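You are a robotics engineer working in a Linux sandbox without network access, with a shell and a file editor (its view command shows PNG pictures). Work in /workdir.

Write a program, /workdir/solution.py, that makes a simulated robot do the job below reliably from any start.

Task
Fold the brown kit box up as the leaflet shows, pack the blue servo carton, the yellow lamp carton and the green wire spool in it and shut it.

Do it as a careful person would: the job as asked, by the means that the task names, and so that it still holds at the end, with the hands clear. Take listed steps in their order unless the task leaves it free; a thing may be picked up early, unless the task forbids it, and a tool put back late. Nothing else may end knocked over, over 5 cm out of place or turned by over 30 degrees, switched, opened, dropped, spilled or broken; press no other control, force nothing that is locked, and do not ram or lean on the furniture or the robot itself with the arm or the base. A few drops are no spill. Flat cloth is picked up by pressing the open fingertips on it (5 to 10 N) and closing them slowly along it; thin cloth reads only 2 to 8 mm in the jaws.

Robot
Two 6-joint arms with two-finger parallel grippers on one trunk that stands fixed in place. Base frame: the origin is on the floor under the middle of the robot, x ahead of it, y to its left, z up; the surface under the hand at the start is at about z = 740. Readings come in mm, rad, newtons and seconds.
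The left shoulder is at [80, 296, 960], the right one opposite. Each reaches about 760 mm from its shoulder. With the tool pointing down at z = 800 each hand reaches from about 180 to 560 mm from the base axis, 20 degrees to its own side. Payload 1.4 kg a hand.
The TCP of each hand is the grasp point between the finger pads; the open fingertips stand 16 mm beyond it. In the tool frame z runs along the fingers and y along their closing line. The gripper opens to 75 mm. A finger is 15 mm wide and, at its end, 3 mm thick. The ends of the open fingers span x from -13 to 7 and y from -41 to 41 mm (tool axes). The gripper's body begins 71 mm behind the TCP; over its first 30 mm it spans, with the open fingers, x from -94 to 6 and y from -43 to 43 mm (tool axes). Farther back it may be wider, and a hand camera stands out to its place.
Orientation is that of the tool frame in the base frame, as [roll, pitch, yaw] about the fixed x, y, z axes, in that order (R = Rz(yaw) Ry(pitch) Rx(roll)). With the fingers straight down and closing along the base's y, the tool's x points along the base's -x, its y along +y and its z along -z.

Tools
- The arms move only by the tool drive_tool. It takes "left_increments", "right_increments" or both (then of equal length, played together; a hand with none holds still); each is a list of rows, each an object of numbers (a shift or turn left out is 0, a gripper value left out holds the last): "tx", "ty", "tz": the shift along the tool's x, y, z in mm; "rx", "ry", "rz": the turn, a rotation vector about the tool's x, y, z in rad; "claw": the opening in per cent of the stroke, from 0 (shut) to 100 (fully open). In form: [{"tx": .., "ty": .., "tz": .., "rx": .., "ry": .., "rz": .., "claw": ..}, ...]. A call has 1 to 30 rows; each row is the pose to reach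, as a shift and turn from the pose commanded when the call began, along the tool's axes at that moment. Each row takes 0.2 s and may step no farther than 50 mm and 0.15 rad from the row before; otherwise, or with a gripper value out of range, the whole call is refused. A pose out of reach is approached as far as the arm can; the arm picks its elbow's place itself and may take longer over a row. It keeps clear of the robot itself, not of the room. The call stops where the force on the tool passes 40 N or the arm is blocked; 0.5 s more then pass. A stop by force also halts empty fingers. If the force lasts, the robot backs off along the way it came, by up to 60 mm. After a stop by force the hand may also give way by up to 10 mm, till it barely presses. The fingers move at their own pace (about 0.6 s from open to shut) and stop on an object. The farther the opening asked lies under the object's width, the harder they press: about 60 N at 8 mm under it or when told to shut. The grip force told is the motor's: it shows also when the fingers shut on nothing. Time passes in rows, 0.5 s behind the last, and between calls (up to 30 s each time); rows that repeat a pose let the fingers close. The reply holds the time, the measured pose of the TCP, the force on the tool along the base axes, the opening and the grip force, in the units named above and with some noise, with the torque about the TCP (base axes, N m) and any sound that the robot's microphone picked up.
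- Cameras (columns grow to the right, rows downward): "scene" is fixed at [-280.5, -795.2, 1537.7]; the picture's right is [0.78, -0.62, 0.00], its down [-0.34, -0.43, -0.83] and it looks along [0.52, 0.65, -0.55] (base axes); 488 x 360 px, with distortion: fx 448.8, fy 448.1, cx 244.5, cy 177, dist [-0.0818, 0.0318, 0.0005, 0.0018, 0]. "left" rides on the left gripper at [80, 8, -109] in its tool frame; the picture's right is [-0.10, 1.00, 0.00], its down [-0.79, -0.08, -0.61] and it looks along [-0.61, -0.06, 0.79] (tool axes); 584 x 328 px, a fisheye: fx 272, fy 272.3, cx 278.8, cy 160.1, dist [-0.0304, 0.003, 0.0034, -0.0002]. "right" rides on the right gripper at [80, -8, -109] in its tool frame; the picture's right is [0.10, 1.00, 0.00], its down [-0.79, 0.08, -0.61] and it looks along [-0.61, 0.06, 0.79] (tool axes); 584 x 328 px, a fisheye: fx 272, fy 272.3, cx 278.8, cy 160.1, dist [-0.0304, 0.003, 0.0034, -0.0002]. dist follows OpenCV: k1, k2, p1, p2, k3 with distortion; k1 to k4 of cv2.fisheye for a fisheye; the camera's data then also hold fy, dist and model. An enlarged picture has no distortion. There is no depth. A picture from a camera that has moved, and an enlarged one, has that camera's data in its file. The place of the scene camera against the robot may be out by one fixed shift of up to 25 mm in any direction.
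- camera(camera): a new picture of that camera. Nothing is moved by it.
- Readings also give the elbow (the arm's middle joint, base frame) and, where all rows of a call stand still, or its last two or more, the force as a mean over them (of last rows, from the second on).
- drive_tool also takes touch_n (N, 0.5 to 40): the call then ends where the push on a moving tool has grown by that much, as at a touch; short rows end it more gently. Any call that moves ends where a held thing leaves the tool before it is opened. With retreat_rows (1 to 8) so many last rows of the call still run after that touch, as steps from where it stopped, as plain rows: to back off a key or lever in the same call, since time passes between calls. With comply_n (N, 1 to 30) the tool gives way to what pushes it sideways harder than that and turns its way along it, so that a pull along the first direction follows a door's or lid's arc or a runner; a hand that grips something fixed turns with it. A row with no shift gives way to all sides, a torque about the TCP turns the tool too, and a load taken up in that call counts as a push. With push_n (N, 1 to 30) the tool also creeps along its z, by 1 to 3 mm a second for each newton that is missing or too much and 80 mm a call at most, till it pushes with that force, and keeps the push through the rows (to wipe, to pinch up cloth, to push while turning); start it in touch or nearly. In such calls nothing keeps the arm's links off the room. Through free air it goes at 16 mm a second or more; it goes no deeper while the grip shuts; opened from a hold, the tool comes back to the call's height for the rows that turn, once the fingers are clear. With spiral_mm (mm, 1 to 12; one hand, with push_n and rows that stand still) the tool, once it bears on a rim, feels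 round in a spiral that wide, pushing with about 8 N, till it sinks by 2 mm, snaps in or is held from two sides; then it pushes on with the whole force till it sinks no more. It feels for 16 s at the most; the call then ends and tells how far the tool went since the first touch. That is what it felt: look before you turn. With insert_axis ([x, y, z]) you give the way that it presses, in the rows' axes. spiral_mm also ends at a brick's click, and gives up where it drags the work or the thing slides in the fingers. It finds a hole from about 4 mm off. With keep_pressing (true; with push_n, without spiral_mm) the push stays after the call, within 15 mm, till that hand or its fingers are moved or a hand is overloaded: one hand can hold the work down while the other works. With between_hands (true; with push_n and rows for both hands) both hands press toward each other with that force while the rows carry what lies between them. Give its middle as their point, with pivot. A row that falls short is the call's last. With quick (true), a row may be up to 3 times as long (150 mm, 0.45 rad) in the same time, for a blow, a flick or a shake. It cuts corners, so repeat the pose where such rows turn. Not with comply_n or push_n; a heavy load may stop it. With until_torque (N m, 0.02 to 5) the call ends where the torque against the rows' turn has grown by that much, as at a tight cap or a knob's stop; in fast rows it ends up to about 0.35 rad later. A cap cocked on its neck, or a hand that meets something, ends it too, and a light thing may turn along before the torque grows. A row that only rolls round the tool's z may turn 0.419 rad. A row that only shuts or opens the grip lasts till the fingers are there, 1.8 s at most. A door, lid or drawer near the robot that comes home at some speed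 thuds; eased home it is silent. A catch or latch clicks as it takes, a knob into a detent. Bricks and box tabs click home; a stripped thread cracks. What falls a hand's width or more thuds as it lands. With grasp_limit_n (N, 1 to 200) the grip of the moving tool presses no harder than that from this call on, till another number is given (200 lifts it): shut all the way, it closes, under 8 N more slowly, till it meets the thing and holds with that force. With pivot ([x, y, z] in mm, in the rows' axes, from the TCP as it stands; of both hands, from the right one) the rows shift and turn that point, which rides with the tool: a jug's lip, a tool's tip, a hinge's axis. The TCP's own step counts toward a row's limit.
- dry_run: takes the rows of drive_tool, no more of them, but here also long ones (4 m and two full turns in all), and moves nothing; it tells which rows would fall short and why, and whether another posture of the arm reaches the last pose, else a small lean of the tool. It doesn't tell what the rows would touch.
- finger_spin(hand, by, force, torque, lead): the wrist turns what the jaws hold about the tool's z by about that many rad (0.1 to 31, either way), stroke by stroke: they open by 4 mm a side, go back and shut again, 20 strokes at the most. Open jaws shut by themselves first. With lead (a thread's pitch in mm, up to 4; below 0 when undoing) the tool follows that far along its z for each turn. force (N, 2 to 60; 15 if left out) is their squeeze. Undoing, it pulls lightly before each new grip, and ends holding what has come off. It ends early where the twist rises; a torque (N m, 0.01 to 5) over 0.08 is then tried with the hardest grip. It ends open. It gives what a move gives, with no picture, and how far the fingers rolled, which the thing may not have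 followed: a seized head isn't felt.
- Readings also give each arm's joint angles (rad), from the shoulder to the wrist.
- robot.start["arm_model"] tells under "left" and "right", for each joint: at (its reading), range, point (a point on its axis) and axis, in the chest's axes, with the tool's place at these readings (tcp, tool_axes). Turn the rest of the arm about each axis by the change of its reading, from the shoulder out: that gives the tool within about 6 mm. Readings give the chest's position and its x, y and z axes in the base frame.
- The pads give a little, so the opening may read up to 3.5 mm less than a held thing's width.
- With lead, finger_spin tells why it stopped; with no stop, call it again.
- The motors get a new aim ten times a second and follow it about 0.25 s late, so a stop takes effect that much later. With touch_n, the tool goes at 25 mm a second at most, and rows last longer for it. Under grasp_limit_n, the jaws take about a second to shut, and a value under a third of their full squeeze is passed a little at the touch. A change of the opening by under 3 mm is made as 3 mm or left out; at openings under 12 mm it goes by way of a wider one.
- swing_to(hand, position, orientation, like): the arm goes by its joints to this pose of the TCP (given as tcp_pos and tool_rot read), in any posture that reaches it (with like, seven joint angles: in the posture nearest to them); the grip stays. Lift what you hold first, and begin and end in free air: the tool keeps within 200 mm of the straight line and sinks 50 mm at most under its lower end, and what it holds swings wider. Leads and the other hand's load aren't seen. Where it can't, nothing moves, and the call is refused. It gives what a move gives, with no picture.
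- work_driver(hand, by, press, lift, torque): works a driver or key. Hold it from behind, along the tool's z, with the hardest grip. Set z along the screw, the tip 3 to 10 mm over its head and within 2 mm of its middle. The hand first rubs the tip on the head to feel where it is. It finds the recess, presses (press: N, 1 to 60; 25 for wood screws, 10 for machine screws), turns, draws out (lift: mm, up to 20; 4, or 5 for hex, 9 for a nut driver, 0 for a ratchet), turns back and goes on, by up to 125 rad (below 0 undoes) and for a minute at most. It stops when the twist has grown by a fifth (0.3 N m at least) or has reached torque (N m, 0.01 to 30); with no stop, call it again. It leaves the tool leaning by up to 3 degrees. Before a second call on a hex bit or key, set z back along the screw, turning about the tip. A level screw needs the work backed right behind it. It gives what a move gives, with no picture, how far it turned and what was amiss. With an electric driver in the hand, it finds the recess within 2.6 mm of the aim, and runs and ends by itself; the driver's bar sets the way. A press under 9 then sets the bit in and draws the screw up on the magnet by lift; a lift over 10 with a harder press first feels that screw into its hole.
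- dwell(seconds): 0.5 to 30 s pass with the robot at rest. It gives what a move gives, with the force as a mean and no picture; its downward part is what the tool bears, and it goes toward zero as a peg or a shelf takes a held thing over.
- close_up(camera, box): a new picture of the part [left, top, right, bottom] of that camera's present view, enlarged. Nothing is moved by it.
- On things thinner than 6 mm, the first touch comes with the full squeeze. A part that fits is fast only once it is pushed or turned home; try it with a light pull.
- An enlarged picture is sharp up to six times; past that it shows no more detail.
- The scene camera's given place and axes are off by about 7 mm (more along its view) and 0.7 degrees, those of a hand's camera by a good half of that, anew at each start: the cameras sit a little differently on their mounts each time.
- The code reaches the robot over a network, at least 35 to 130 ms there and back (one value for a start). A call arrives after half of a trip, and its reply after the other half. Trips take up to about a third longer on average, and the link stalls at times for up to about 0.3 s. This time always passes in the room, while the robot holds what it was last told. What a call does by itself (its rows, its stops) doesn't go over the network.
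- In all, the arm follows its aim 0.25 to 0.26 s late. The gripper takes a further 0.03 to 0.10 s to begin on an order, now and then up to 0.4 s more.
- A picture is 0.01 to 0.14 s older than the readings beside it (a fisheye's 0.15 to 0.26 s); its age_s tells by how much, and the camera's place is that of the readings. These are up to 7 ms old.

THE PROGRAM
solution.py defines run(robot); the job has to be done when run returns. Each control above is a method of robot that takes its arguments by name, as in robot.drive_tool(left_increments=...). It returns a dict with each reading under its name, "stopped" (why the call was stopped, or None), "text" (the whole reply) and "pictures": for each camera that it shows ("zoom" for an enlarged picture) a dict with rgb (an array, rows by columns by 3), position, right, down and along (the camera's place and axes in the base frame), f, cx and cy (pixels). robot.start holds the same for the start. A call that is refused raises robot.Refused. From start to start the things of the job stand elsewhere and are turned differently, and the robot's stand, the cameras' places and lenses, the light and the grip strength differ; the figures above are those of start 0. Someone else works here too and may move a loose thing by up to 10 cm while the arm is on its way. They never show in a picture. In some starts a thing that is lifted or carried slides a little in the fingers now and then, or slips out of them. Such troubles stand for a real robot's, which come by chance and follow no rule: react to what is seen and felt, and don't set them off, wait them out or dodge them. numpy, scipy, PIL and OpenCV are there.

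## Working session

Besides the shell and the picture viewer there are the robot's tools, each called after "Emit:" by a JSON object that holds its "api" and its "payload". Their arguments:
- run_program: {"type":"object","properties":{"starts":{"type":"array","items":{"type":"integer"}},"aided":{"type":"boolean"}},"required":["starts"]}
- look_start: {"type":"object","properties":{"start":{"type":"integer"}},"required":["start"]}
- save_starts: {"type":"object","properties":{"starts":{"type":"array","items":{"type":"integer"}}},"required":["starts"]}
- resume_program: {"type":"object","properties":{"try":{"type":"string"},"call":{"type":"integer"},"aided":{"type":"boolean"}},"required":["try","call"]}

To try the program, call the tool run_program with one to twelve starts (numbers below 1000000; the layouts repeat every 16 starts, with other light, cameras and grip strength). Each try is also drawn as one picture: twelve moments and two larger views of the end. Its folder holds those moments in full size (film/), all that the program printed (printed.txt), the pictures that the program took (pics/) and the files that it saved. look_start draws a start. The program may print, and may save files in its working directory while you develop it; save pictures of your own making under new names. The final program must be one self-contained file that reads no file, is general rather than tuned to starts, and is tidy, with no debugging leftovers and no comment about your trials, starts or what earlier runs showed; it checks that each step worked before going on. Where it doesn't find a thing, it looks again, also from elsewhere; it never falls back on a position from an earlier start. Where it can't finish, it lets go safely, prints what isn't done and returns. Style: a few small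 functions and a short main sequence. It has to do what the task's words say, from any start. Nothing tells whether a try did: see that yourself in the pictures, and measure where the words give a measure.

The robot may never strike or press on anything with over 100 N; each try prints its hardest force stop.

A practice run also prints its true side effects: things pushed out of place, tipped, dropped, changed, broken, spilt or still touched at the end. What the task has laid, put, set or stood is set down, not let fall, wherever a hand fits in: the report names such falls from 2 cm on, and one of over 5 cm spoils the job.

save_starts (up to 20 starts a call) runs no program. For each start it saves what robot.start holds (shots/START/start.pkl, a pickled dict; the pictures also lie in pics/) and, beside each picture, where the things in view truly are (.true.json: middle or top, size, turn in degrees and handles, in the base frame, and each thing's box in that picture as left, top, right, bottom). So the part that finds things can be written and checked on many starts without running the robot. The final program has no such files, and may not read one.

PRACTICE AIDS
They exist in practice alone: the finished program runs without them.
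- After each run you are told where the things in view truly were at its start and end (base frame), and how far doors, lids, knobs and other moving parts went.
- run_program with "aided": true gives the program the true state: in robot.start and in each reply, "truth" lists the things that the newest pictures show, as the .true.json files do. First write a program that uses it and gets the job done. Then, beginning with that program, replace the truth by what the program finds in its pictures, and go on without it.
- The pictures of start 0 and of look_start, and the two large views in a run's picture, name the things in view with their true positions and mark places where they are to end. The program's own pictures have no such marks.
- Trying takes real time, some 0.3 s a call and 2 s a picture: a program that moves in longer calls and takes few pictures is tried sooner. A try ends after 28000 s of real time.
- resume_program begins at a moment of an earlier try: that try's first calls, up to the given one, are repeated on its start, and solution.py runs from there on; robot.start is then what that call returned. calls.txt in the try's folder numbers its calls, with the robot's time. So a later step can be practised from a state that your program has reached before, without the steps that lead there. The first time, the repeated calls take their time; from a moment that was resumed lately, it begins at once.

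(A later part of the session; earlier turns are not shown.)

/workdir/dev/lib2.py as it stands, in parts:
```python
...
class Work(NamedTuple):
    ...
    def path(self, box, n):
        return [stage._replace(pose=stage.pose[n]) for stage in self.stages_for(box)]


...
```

View /workdir/v/a.png

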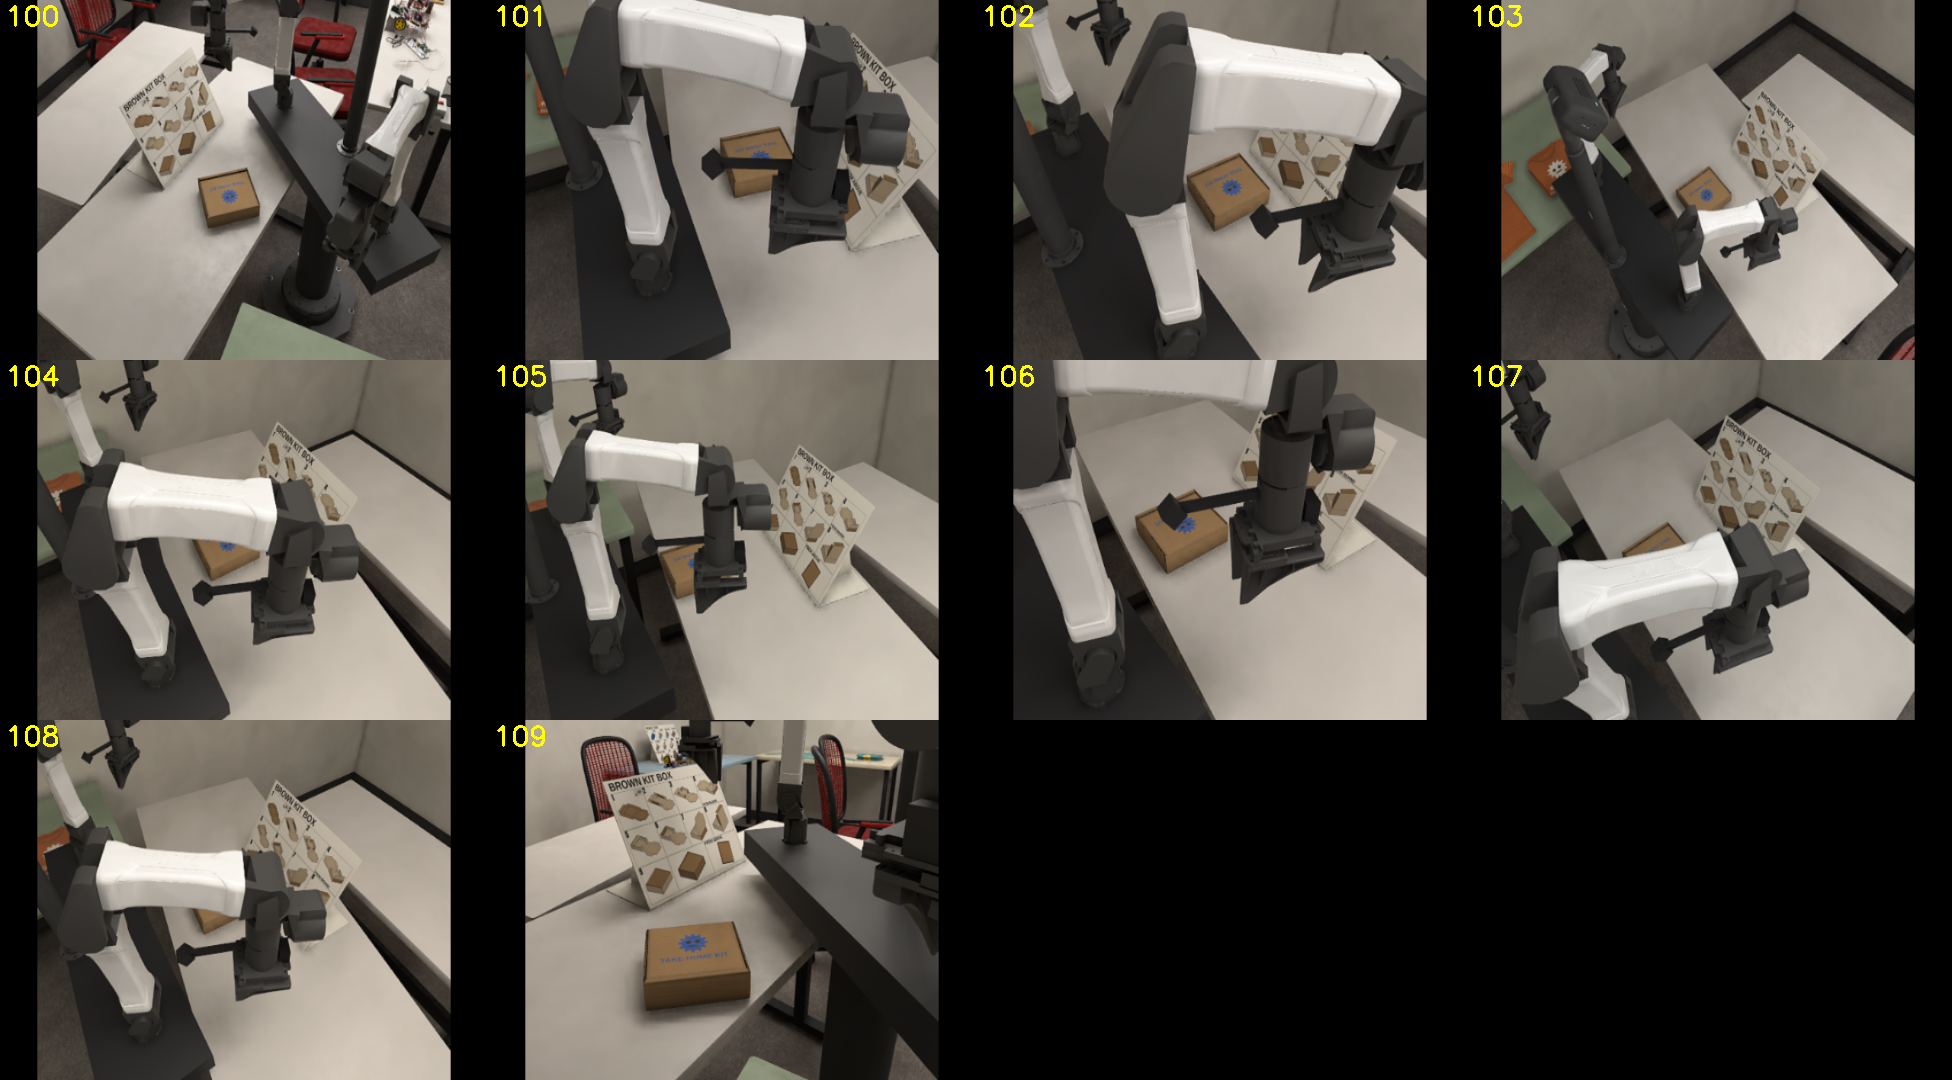

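```bash
cd /workdir; cat > dev/ends2.py <<'E'
import sys,glob,cv2,numpy as np,os
ims=[]
def score(im):
    h,s,v=cv2.split(cv2.cvtColor(im,cv2.COLOR_BGR2HSV)); 
    return min(((h>100)&(h<125)&(s>110)&(v>50)).sum(),((h>20)&(h<32)&(s>150)&(v>120)).sum(),((h>50)&(h<85)&(s>90)&(v>50)).sum())
for n in sys.argv[2:]:
    fs=sorted(glob.glob(f'/workdir/runs/{sys.argv[1]}_start{n}/pics/*.png'),key=lambda f:int(os.path.basename(f).split('_')[0]))
    best=max(fs[-11:-3],key=lambda f:score(cv2.imread(f)))
    for f in (best,fs[-1]):
        im=cv2.resize(cv2.imread(f),(480,270)); cv2.putText(im,n+' '+os.path.basename(f)[:-4],(5,22),0,.7,(0,255,255),2); ims.append(im)
while len(ims)%4: ims.append(0*im)
cv2.imwrite('/workdir/v/a.png',np.vstack([np.hstack(ims[k:k+4]) for k in range(0,len(ims),4)]))
E
python3 dev/ends2.py 082 100 101 102 103 104 105 106 107 108 109
```

```text
(no output)
```

View /workdir/v/a.png

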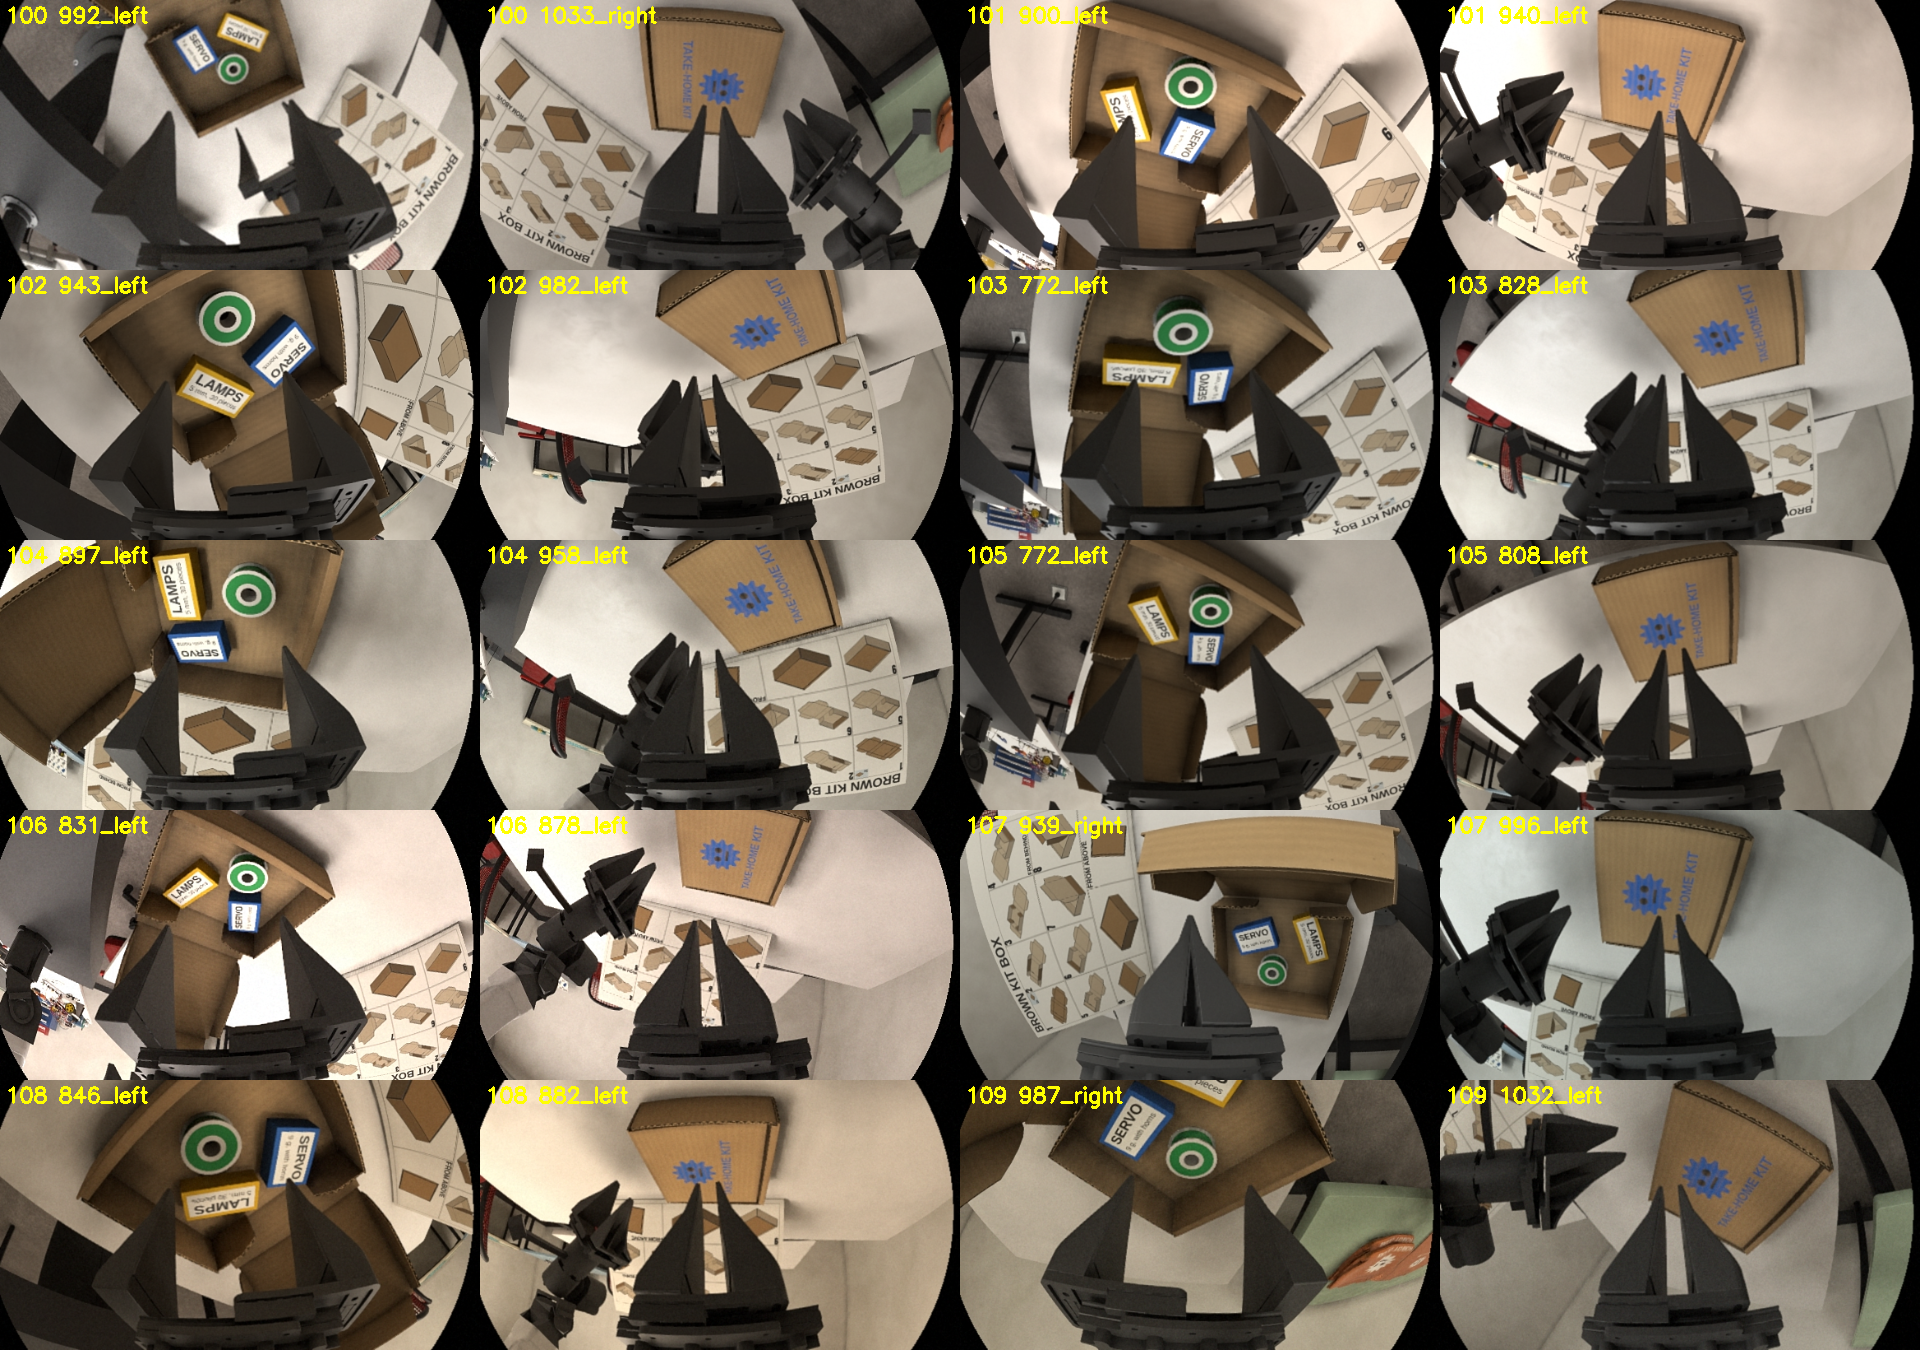

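```bash
cd /workdir; cat > dev/ends3.py <<'E'
import sys,glob,cv2,numpy as np,os
ims=[]
for n,lo,hi in ((106,747,771),(107,850,893),(100,850,890)):
    fs=sorted(glob.glob(f'/workdir/runs/082_start{n}/pics/*.png'),key=lambda f:int(os.path.basename(f).split('_')[0]))
    for f in [f for f in fs if lo<=int(os.path.basename(f).split('_')[0])<=hi][:10]:
        im=cv2.resize(cv2.imread(f),(390,219)); cv2.putText(im,f'{n} '+os.path.basename(f)[:-4],(5,22),0,.7,(0,255,255),2); ims.append(im)
    while len(ims)%5: ims.append(0*im)
cv2.imwrite('/workdir/v/a.png',np.vstack([np.hstack(ims[k:k+5]) for k in range(0,len(ims),5)]))
E
python3 dev/ends3.py; sed -n 690,712p runs/082_start106/calls.txt | tr '\n' ';'; grep -h "could not be carried" runs/07[5-9]*/dev.txt | sort | uniq -c; grep -h -B7 "^TROUBLE.*could not be carried" runs/07[6-9]*/dev.txt | cut -c1-170 | tail -40
```

```text
690 1402.9 s drive_tool;691 1404.0 s dwell;692 1404.0 s camera;693 1409.1 s drive_tool;694 1410.1 s dwell;695 1410.2 s camera;696 1415.4 s drive_tool;697 1416.8 s drive_tool;698 1419.6 s drive_tool;699 1420.7 s dwell;700 1420.8 s camera;701 1422.1 s drive_tool;702 1423.7 s drive_tool;703 1429.7 s drive_tool;704 1430.8 s dwell;705 1430.8 s camera;706 1436.3 s drive_tool;707 1437.7 s drive_tool;708 1438.8 s dwell;709 1438.8 s camera;710 1441.0 s drive_tool;711 1442.1 s dwell;712 1442.2 s camera;      1 TROUBLE the green wire spool could not be carried to its place
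      1 TROUBLE the yellow lamp carton could not be carried to its place
      1 Trouble with folding the right back ear: the green wire spool could not be carried to its place.
      1 Trouble with packing the yellow lamp carton: the yellow lamp carton could not be carried to its place.
    see147 nothing
item yellow lamp carton 1 (598,153,345) 20.0 1.7 8 ([603.0, 153.0, 751.0], 167.0, 0)
  slip 1.7
    see148 l t1939 35/131 (403,-20,174)  | true (397,-31,175)  | amiss b l rs rlw ls lbe llw
     . set [-0.1  0.2  8.5] w35  
    see149 nothing
item yellow lamp carton 1 (599,154,344) 20.0 0.8 0 ([604.0, 152.0, 750.0], 165.0, 0)
TROUBLE the yellow lamp carton could not be carried to its place
--
item green wire spool 1 (592,-324,33) 22.0 5.6 0 ([596.0, -327.0, 751.0], -29.0, 0)
  slip -0.9
  SAYS 671.4 the right forearm leant on something, up to 6 N
  SAYS 673.4 the right forearm leant on something, up to 4 N
     . set [-1.9  0.7 -1.5] w45  
    see68 nothing
item green wire spool 1 (594,-325,287) 22.0 0.3 0 ([598.0, -330.0, 751.0], -29.0, 0)
TROUBLE the green wire spool could not be carried to its place
```

View /workdir/v/a.png

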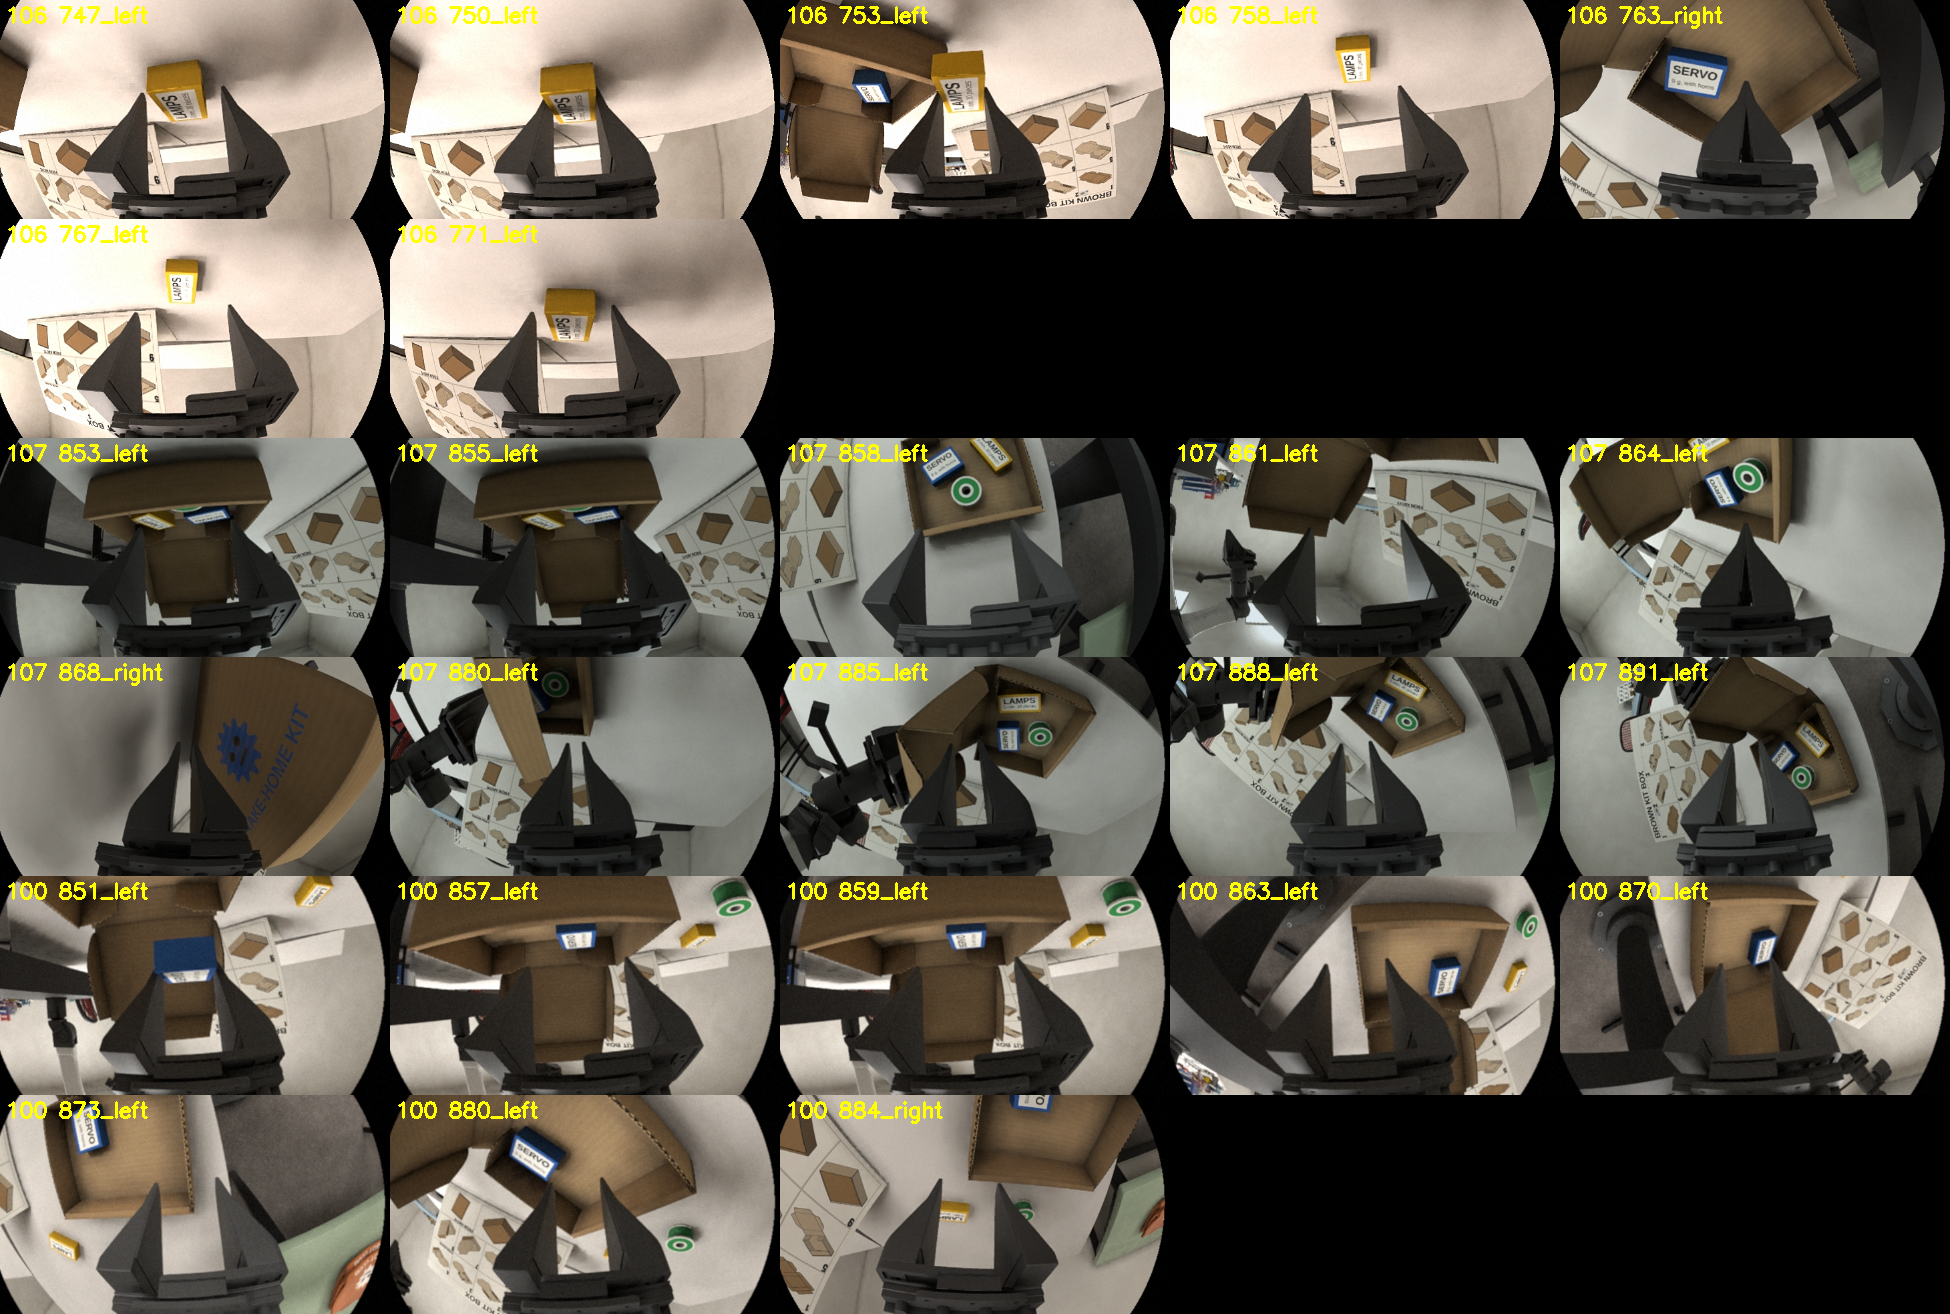

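Emit:
{"api": "run_program", "payload": {"starts": [110,111,112,113,114,115]}}

```text
start 110: the program ran to its end; ended at 1608 s after 780 calls; force stops 0; side effects: none; picture: runs/083_start110/film.png
truly, at the start (base frame, mm): brown kit box middle [446.0, 89.0, 741.0], turned 163.0 degrees; blue servo carton middle [598.0, 291.0, 751.0], turned 156.0 degrees; brown kit box inside top [445.0, 87.0, 743.0], turned 163.0 degrees; yellow lamp carton middle [733.0, 261.0, 750.0], turned 98.0 degrees; green wire spool middle [669.0, 389.0, 751.0], turned 15.0 degrees; brown kit box right back ear middle [304.0, 23.0, 741.0], turned to 0.0 degrees (shut 90.0, open 0.0); brown kit box right lid wing middle [282.0, -79.0, 741.0], turned to 0.0 degrees (shut 90.0, open 0.0); brown kit box right side middle [335.0, 124.0, 741.0], turned to -0.0 degrees (shut 90.0, open 0.0); brown kit box right front ear middle [368.0, 226.0, 741.0], turned to -0.0 degrees (shut 90.0, open 0.0); brown kit box back wall middle [414.0, -12.0, 741.0], turned to -0.0 degrees (shut 90.0, open 0.0); brown kit box lid middle [384.0, -108.0, 741.0], turned to -0.0 degrees (shut 90.0, open 0.0); brown kit box lid flap middle [355.0, -200.0, 741.0], turned to 0.0 degrees (shut 90.0, open 0.0); brown kit box front wall middle [478.0, 190.0, 741.0], turned to -0.0 degrees (shut 90.0, open 0.0); brown kit box wall top middle [486.0, 216.0, 741.0], turned to -0.0 degrees (shut 90.0, open 0.0); brown kit box inner wall middle [494.0, 241.0, 741.0], turned to 0.0 degrees (shut 90.0, open 0.0); brown kit box left lid wing middle [483.0, -143.0, 741.0], turned to 0.0 degrees (shut 90.0, open 0.0)
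truly, at the end (base frame, mm): brown kit box middle [402.0, -2.0, 741.0], turned 175.0 degrees; brown kit box inside top [401.0, -4.0, 743.0], turned 175.0 degrees; brown kit box right back ear middle [330.0, -74.0, 766.0], turned to 89.4 degrees (shut 90.0, open 0.0); brown kit box back wall middle [394.0, -84.0, 766.0], turned to 87.4 degrees (shut 90.0, open 0.0); brown kit box right front ear middle [346.0, 82.0, 766.0], turned to 89.6 degrees (shut 90.0, open 0.0); brown kit box wall top middle [409.0, 76.0, 790.0], turned to 89.0 degrees (shut 90.0, open 0.0); brown kit box front wall middle [409.0, 80.0, 766.0], turned to 89.4 degrees (shut 90.0, open 0.0); brown kit box inner wall middle [408.0, 73.0, 766.0], turned to 90.2 degrees (shut 90.0, open 0.0); brown kit box lid flap middle [408.0, 68.0, 768.0], turned to 86.4 degrees (shut 90.0, open 0.0)
truly, parts that move: brown kit box right back ear turns from 90 (shut) to 0 (open) degrees: 0 at the start, -71.9 to 162.9 on the way, 89.4 at the end; brown kit box right lid wing turns from 90 (shut) to 0 (open) degrees: 0 at the start, 0 to 151.5 on the way, 88.6 at the end; brown kit box right side turns from 90 (shut) to 0 (open) degrees: -0 at the start, -0 to 158.8 on the way, 89.3 at the end; brown kit box right front ear turns from 90 (shut) to 0 (open) degrees: -0 at the start, -71.9 to 160.2 on the way, 89.6 at the end; brown kit box back wall turns from 90 (shut) to 0 (open) degrees: -0 at the start, -0.7 to 90.6 on the way, 87.4 at the end; brown kit box lid turns from 90 (shut) to 0 (open) degrees: -0 at the start, -0.2 to 93.2 on the way, 93.2 at the end; brown kit box lid flap turns from 90 (shut) to 0 (open) degrees: 0 at the start, -6.4 to 111.5 on the way, 86.4 at the end; brown kit box front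 wall turns from 90 (shut) to 0 (open) degrees: -0 at the start, -0.1 to 90.7 on the way, 89.4 at the end
The box is folded, packed and shut.

start 111: the program ran to its end; ended at 2100 s after 918 calls; force stops 0; side effects: none; picture: runs/083_start111/film.png
truly, at the start (base frame, mm): brown kit box middle [453.0, 22.0, 741.0], turned 148.0 degrees; blue servo carton middle [695.0, 236.0, 751.0], turned 115.0 degrees; brown kit box inside top [452.0, 21.0, 743.0], turned 148.0 degrees; yellow lamp carton middle [394.0, 254.0, 750.0], turned -171.0 degrees; green wire spool middle [523.0, 308.0, 751.0], turned -109.0 degrees; brown kit box right back ear middle [300.0, -5.0, 741.0], turned to 0.0 degrees (shut 90.0, open 0.0); brown kit box right lid wing middle [253.0, -99.0, 741.0], turned to 0.0 degrees (shut 90.0, open 0.0); brown kit box back wall middle [397.0, -67.0, 741.0], turned to -0.0 degrees (shut 90.0, open 0.0); brown kit box right side middle [355.0, 84.0, 741.0], turned to 0.0 degrees (shut 90.0, open 0.0); brown kit box lid middle [344.0, -152.0, 741.0], turned to 0.0 degrees (shut 90.0, open 0.0); brown kit box right front ear middle [413.0, 175.0, 741.0], turned to -0.0 degrees (shut 90.0, open 0.0); brown kit box lid flap middle [292.0, -234.0, 741.0], turned to 0.0 degrees (shut 90.0, open 0.0); brown kit box left lid wing middle [431.0, -211.0, 741.0], turned to 0.0 degrees (shut 90.0, open 0.0); brown kit box left back ear middle [495.0, -128.0, 741.0], turned to 0.0 degrees (shut 90.0, open 0.0); brown kit box front wall middle [510.0, 112.0, 741.0], turned to -0.0 degrees (shut 90.0, open 0.0); brown kit box wall top middle [524.0, 135.0, 741.0], turned to -0.0 degrees (shut 90.0, open 0.0)
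truly, at the end (base frame, mm): brown kit box middle [408.0, -13.0, 741.0], turned 174.0 degrees; blue servo carton middle [451.0, -58.0, 754.0], turned 106.0 degrees; brown kit box inside top [408.0, -15.0, 743.0], turned 174.0 degrees; yellow lamp carton middle [377.0, -49.0, 753.0], turned -173.0 degrees; green wire spool middle [388.0, 11.0, 754.0], turned -118.0 degrees; brown kit box right back ear middle [336.0, -85.0, 766.0], turned to 89.4 degrees (shut 90.0, open 0.0); brown kit box back wall middle [400.0, -96.0, 766.0], turned to 87.4 degrees (shut 90.0, open 0.0); brown kit box right front ear middle [354.0, 71.0, 766.0], turned to 89.6 degrees (shut 90.0, open 0.0); folded orange t-shirt middle [-9.0, 638.0, 771.0], turned 1.0 degrees; brown kit box wall top middle [416.0, 65.0, 790.0], turned to 88.9 degrees (shut 90.0, open 0.0); brown kit box front wall middle [416.0, 68.0, 766.0], turned to 89.4 degrees (shut 90.0, open 0.0); brown kit box inner wall middle [416.0, 61.0, 766.0], turned to 90.2 degrees (shut 90.0, open 0.0); brown kit box lid flap middle [415.0, 57.0, 766.0], turned to 85.7 degrees (shut 90.0, open 0.0)
truly, parts that move: brown kit box right back ear turns from 90 (shut) to 0 (open) degrees: 0 at the start, -75.4 to 161.7 on the way, 89.4 at the end; brown kit box right lid wing turns from 90 (shut) to 0 (open) degrees: 0 at the start, 0 to 151.1 on the way, 88.6 at the end; brown kit box back wall turns from 90 (shut) to 0 (open) degrees: -0 at the start, -0.1 to 90.6 on the way, 87.4 at the end; brown kit box right side turns from 90 (shut) to 0 (open) degrees: 0 at the start, 0 to 159.9 on the way, 89.7 at the end; brown kit box lid turns from 90 (shut) to 0 (open) degrees: 0 at the start, -0.2 to 94 on the way, 94 at the end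; brown kit box right front ear turns from 90 (shut) to 0 (open) degrees: -0 at the start, -75.4 to 162.8 on the way, 89.6 at the end; brown kit box lid flap turns from 90 (shut) to 0 (open) degrees: 0 at the start, 0 to 116.6 on the way, 85.7 at the end; brown kit box left lid wing turns from 90 (shut) to 0 (open) degrees: 0 at the start, 0 to 151.5 on the way, 88.8 at the end
The box is folded, packed and shut.

start 112: the program ran to its end; ended at 1430 s after 722 calls; force stops 0; side effects: none; picture: runs/083_start112/film.png
truly, at the start (base frame, mm): brown kit box middle [432.0, -23.0, 741.0], turned 163.0 degrees; blue servo carton middle [386.0, 299.0, 751.0], turned 152.0 degrees; brown kit box inside top [432.0, -25.0, 743.0], turned 163.0 degrees; yellow lamp carton middle [528.0, 266.0, 750.0], turned -165.0 degrees; green wire spool middle [699.0, 192.0, 751.0], turned -28.0 degrees; brown kit box right back ear middle [290.0, -89.0, 741.0], turned to 0.0 degrees (shut 90.0, open 0.0); brown kit box right front ear middle [354.0, 114.0, 741.0], turned to -0.0 degrees (shut 90.0, open 0.0); brown kit box right side middle [322.0, 11.0, 741.0], turned to 0.0 degrees (shut 90.0, open 0.0); brown kit box inner wall middle [480.0, 129.0, 741.0], turned to 0.0 degrees (shut 90.0, open 0.0); brown kit box right lid wing middle [269.0, -192.0, 741.0], turned to 0.0 degrees (shut 90.0, open 0.0); brown kit box back wall middle [400.0, -124.0, 741.0], turned to -0.0 degrees (shut 90.0, open 0.0); brown kit box wall top middle [472.0, 104.0, 741.0], turned to -0.0 degrees (shut 90.0, open 0.0); brown kit box front wall middle [464.0, 78.0, 741.0], turned to -0.0 degrees (shut 90.0, open 0.0); brown kit box lid middle [370.0, -220.0,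 741.0], turned to 0.0 degrees (shut 90.0, open 0.0); brown kit box left back ear middle [511.0, -158.0, 741.0], turned to 0.0 degrees (shut 90.0, open 0.0); brown kit box left side middle [542.0, -58.0, 741.0], turned to 0.0 degrees (shut 90.0, open 0.0)
truly, at the end (base frame, mm): brown kit box middle [409.0, -12.0, 741.0], turned 174.0 degrees; brown kit box inside top [409.0, -13.0, 743.0], turned 174.0 degrees; yellow lamp carton middle [368.0, -39.0, 753.0], turned 126.0 degrees; folded orange t-shirt middle [-9.0, 588.0, 771.0], turned 1.0 degrees; brown kit box right back ear middle [337.0, -83.0, 766.0], turned to 89.6 degrees (shut 90.0, open 0.0); folded orange t-shirt middle [-13.0, 580.0, 750.0], turned -1.0 degrees; brown kit box back wall middle [401.0, -94.0, 766.0], turned to 87.6 degrees (shut 90.0, open 0.0); brown kit box right front ear middle [355.0, 73.0, 766.0], turned to 89.6 degrees (shut 90.0, open 0.0); brown kit box wall top middle [417.0, 67.0, 790.0], turned to 89.2 degrees (shut 90.0, open 0.0); brown kit box front wall middle [417.0, 70.0, 766.0], turned to 89.4 degrees (shut 90.0, open 0.0); brown kit box inner wall middle [417.0, 63.0, 766.0], turned to 89.9 degrees (shut 90.0, open 0.0)
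truly, parts that move: brown kit box right back ear turns from 90 (shut) to 0 (open) degrees: 0 at the start, -76.5 to 160.2 on the way, 89.6 at the end; brown kit box right front ear turns from 90 (shut) to 0 (open) degrees: -0 at the start, -76.5 to 161.4 on the way, 89.6 at the end; brown kit box right side turns from 90 (shut) to 0 (open) degrees: 0 at the start, 0 to 160.2 on the way, 89.5 at the end; brown kit box inner wall turns from 90 (shut) to 0 (open) degrees: 0 at the start, -0.4 to 110.7 on the way, 89.9 at the end; brown kit box right lid wing turns from 90 (shut) to 0 (open) degrees: 0 at the start, 0 to 152.6 on the way, 89.4 at the end; brown kit box back wall turns from 90 (shut) to 0 (open) degrees: -0 at the start, -0.3 to 90.6 on the way, 87.6 at the end; brown kit box wall top turns from 90 (shut) to 0 (open) degrees: -0 at the start, -0 to 98.6 on the way, 89.2 at the end; brown kit box front wall turns from 90 (shut) to 0 (open) degrees: -0 at the start, -0.1 to 90.7 on the way, 89.4 at the end
The box is folded, packed and shut.

start 113: the program ran to its end; ended at 1701 s after 752 calls; force stops 0; side effects: none; picture: runs/083_start113/film.png
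truly, at the start (base frame, mm): brown kit box middle [490.0, -44.0, 741.0], turned 172.0 degrees; blue servo carton middle [516.0, 226.0, 751.0], turned -73.0 degrees; brown kit box inside top [489.0, -46.0, 743.0], turned 172.0 degrees; yellow lamp carton middle [592.0, 302.0, 750.0], turned 87.0 degrees; green wire spool middle [703.0, 174.0, 751.0], turned 74.0 degrees; brown kit box right back ear middle [360.0, -132.0, 741.0], turned to 0.0 degrees (shut 90.0, open 0.0); brown kit box right side middle [375.0, -27.0, 741.0], turned to 0.0 degrees (shut 90.0, open 0.0); brown kit box right lid wing middle [355.0, -236.0, 741.0], turned to 0.0 degrees (shut 90.0, open 0.0); brown kit box back wall middle [474.0, -149.0, 741.0], turned to -0.0 degrees (shut 90.0, open 0.0); brown kit box lid middle [460.0, -248.0, 741.0], turned to 0.0 degrees (shut 90.0, open 0.0); brown kit box right front ear middle [391.0, 79.0, 741.0], turned to -0.0 degrees (shut 90.0, open 0.0); brown kit box front wall middle [505.0, 60.0, 741.0], turned to -0.0 degrees (shut 90.0, open 0.0); brown kit box inner wall middle [513.0, 114.0, 741.0], turned to 0.0 degrees (shut 90.0, open 0.0); brown kit box lid flap middle [446.0, -343.0, 741.0], turned to 0.0 degrees (shut 90.0, open 0.0); brown kit box wall top middle [509.0, 88.0, 741.0], turned to -0.0 degrees (shut 90.0, open 0.0); brown kit box left back ear middle [589.0, -165.0, 741.0], turned to 0.0 degrees (shut 90.0, open 0.0)
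truly, at the end (base frame, mm): brown kit box middle [403.0, -17.0, 741.0], turned 174.0 degrees; brown kit box inside top [403.0, -18.0, 743.0], turned 174.0 degrees; brown kit box right back ear middle [331.0, -88.0, 766.0], turned to 89.5 degrees (shut 90.0, open 0.0); brown kit box back wall middle [395.0, -99.0, 766.0], turned to 87.4 degrees (shut 90.0, open 0.0); brown kit box right front ear middle [349.0, 68.0, 766.0], turned to 89.6 degrees (shut 90.0, open 0.0); brown kit box wall top middle [411.0, 62.0, 790.0], turned to 81.3 degrees (shut 90.0, open 0.0); brown kit box left back ear middle [459.0, -101.0, 765.0], turned to 89.4 degrees (shut 90.0, open 0.0); brown kit box front wall middle [412.0, 65.0, 766.0], turned to 89.5 degrees (shut 90.0, open 0.0); brown kit box inner wall middle [411.0, 58.0, 767.0], turned to 97.7 degrees (shut 90.0, open 0.0)
truly, parts that move: brown kit box right back ear turns from 90 (shut) to 0 (open) degrees: 0 at the start, -75 to 163.5 on the way, 89.5 at the end; brown kit box right side turns from 90 (shut) to 0 (open) degrees: 0 at the start, 0 to 159.8 on the way, 89.4 at the end; brown kit box right lid wing turns from 90 (shut) to 0 (open) degrees: 0 at the start, 0 to 151.3 on the way, 88.6 at the end; brown kit box back wall turns from 90 (shut) to 0 (open) degrees: -0 at the start, -0.4 to 90.5 on the way, 87.4 at the end; brown kit box lid turns from 90 (shut) to 0 (open) degrees: 0 at the start, -0.2 to 93.6 on the way, 93.6 at the end; brown kit box right front ear turns from 90 (shut) to 0 (open) degrees: -0 at the start, -75 to 161.3 on the way, 89.6 at the end; brown kit box front wall turns from 90 (shut) to 0 (open) degrees: -0 at the start, -0.1 to 90.7 on the way, 89.5 at the end; brown kit box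 inner wall turns from 90 (shut) to 0 (open) degrees: 0 at the start, -0.5 to 110.5 on the way, 97.7 at the end
The box is folded, packed and shut.

start 114: the program ran to its end; ended at 1766 s after 805 calls; force stops 1, the hardest at 40 N; side effects: none; picture: runs/083_start114/film.png
truly, at the start (base frame, mm): brown kit box middle [414.0, -106.0, 741.0], turned -162.0 degrees; blue servo carton middle [397.0, 198.0, 751.0], turned -97.0 degrees; brown kit box inside top [414.0, -108.0, 743.0], turned -162.0 degrees; yellow lamp carton middle [583.0, 174.0, 750.0], turned 151.0 degrees; green wire spool middle [484.0, 276.0, 751.0], turned 77.0 degrees; brown kit box right side middle [303.0, -141.0, 741.0], turned to 0.0 degrees (shut 90.0, open 0.0); brown kit box right front ear middle [271.0, -38.0, 741.0], turned to -0.0 degrees (shut 90.0, open 0.0); brown kit box front wall middle [382.0, -5.0, 741.0], turned to -0.0 degrees (shut 90.0, open 0.0); brown kit box wall top middle [374.0, 21.0, 741.0], turned to -0.0 degrees (shut 90.0, open 0.0); brown kit box inner wall middle [366.0, 47.0, 741.0], turned to 0.0 degrees (shut 90.0, open 0.0); brown kit box right back ear middle [335.0, -241.0, 741.0], turned to 0.0 degrees (shut 90.0, open 0.0); brown kit box back wall middle [446.0, -207.0, 741.0], turned to -0.0 degrees (shut 90.0, open 0.0); brown kit box left side middle [524.0, -71.0, 741.0], turned to 0.0 degrees (shut 90.0, open 0.0); brown kit box left front ear middle [492.0, 31.0, 741.0], turned to -0.0 degrees (shut 90.0, open 0.0); brown kit box left back ear middle [556.0, -172.0, 741.0], turned to 0.0 degrees (shut 90.0, open 0.0); brown kit box right lid wing middle [376.0, -338.0, 741.0], turned to 0.0 degrees (shut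 90.0, open 0.0)
truly, at the end (base frame, mm): brown kit box middle [414.0, -21.0, 741.0], turned 174.0 degrees; brown kit box inside top [414.0, -22.0, 743.0], turned 174.0 degrees; folded orange t-shirt middle [-9.0, 588.0, 771.0], turned 1.0 degrees; brown kit box right back ear middle [342.0, -92.0, 766.0], turned to 89.4 degrees (shut 90.0, open 0.0); brown kit box back wall middle [406.0, -103.0, 766.0], turned to 87.5 degrees (shut 90.0, open 0.0); brown kit box right front ear middle [360.0, 64.0, 766.0], turned to 89.6 degrees (shut 90.0, open 0.0); brown kit box wall top middle [422.0, 58.0, 789.0], turned to 92.8 degrees (shut 90.0, open 0.0); brown kit box left back ear middle [470.0, -105.0, 766.0], turned to 89.4 degrees (shut 90.0, open 0.0); brown kit box front wall middle [423.0, 61.0, 766.0], turned to 89.4 degrees (shut 90.0, open 0.0); brown kit box inner wall middle [422.0, 54.0, 766.0], turned to 86.3 degrees (shut 90.0, open 0.0)
truly, parts that move: brown kit box right side turns from 90 (shut) to 0 (open) degrees: 0 at the start, 0 to 149.1 on the way, 89.6 at the end; brown kit box right front ear turns from 90 (shut) to 0 (open) degrees: -0 at the start, -37 to 164.2 on the way, 89.6 at the end; brown kit box front wall turns from 90 (shut) to 0 (open) degrees: -0 at the start, -0.2 to 90.7 on the way, 89.4 at the end; brown kit box wall top turns from 90 (shut) to 0 (open) degrees: -0 at the start, -0.1 to 98.2 on the way, 92.8 at the end; brown kit box inner wall turns from 90 (shut) to 0 (open) degrees: 0 at the start, -1.3 to 108.1 on the way, 86.3 at the end; brown kit box right back ear turns from 90 (shut) to 0 (open) degrees: 0 at the start, -37 to 164 on the way, 89.4 at the end; brown kit box back wall turns from 90 (shut) to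 0 (open) degrees: -0 at the start, -0.2 to 90.6 on the way, 87.5 at the end; brown kit box left side turns from 90 (shut) to 0 (open) degrees: 0 at the start, 0 to 159.7 on the way, 89.9 at the end
The box is folded, packed and shut.

start 115: the program ran to its end; ended at 1854 s after 856 calls; force stops 0; side effects: none; picture: runs/083_start115/film.png
truly, at the start (base frame, mm): brown kit box middle [404.0, -113.0, 741.0], turned 167.0 degrees; blue servo carton middle [562.0, 172.0, 751.0], turned -151.0 degrees; brown kit box inside top [404.0, -115.0, 743.0], turned 167.0 degrees; yellow lamp carton middle [562.0, 286.0, 750.0], turned 54.0 degrees; green wire spool middle [420.0, 173.0, 751.0], turned -69.0 degrees; brown kit box right side middle [292.0, -86.0, 741.0], turned to 0.0 degrees (shut 90.0, open 0.0); brown kit box right back ear middle [268.0, -189.0, 741.0], turned to 0.0 degrees (shut 90.0, open 0.0); brown kit box back wall middle [380.0, -216.0, 741.0], turned to -0.0 degrees (shut 90.0, open 0.0); brown kit box right front ear middle [317.0, 18.0, 741.0], turned to -0.0 degrees (shut 90.0, open 0.0); brown kit box front wall middle [429.0, -10.0, 741.0], turned to -0.0 degrees (shut 90.0, open 0.0); brown kit box inner wall middle [441.0, 43.0, 741.0], turned to 0.0 degrees (shut 90.0, open 0.0); brown kit box wall top middle [435.0, 17.0, 741.0], turned to -0.0 degrees (shut 90.0, open 0.0); brown kit box right lid wing middle [254.0, -293.0, 741.0], turned to 0.0 degrees (shut 90.0, open 0.0); brown kit box left side middle [517.0, -140.0, 741.0], turned to 0.0 degrees (shut 90.0, open 0.0); brown kit box lid middle [357.0, -314.0, 741.0], turned to 0.0 degrees (shut 90.0, open 0.0); brown kit box left back ear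 middle [493.0, -242.0, 741.0], turned to 0.0 degrees (shut 90.0, open 0.0)
truly, at the end (base frame, mm): brown kit box middle [410.0, -14.0, 741.0], turned 175.0 degrees; blue servo carton middle [442.0, -46.0, 754.0], turned -160.0 degrees; brown kit box inside top [409.0, -16.0, 743.0], turned 175.0 degrees; green wire spool middle [406.0, 15.0, 754.0], turned -77.0 degrees; brown kit box right back ear middle [339.0, -87.0, 766.0], turned to 89.6 degrees (shut 90.0, open 0.0); brown kit box back wall middle [403.0, -97.0, 766.0], turned to 87.5 degrees (shut 90.0, open 0.0); brown kit box right front ear middle [354.0, 69.0, 766.0], turned to 89.6 degrees (shut 90.0, open 0.0); brown kit box wall top middle [416.0, 64.0, 790.0], turned to 85.5 degrees (shut 90.0, open 0.0); folded orange t-shirt middle [-59.0, 588.0, 771.0], turned 1.0 degrees; brown kit box front wall middle [416.0, 67.0, 766.0], turned to 89.4 degrees (shut 90.0, open 0.0); brown kit box inner wall middle [416.0, 60.0, 766.0], turned to 93.6 degrees (shut 90.0, open 0.0)
truly, parts that move: brown kit box right side turns from 90 (shut) to 0 (open) degrees: 0 at the start, 0 to 160.5 on the way, 89.4 at the end; brown kit box right back ear turns from 90 (shut) to 0 (open) degrees: 0 at the start, -77.4 to 161.8 on the way, 89.6 at the end; brown kit box back wall turns from 90 (shut) to 0 (open) degrees: -0 at the start, -0.9 to 90.6 on the way, 87.5 at the end; brown kit box right front ear turns from 90 (shut) to 0 (open) degrees: -0 at the start, -77.4 to 161.4 on the way, 89.6 at the end; brown kit box front wall turns from 90 (shut) to 0 (open) degrees: -0 at the start, -0.7 to 90.5 on the way, 89.4 at the end; brown kit box inner wall turns from 90 (shut) to 0 (open) degrees: 0 at the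 start, -1.4 to 109.1 on the way, 93.6 at the end; brown kit box wall top turns from 90 (shut) to 0 (open) degrees: -0 at the start, -0 to 98.3 on the way, 85.5 at the end; brown kit box right lid wing turns from 90 (shut) to 0 (open) degrees: 0 at the start, 0 to 150 on the way, 88.3 at the end
The box is folded, packed and shut.
```

```bash
cd /workdir; cmp solution.py dev/final_082.py && echo same; python3 dev/ends2.py 083 110 111 112 113 114 115; ls -la v/a.png
```

```text
same
-rw-r--r-- 1 agent agent 2417108 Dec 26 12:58 v/a.png
```

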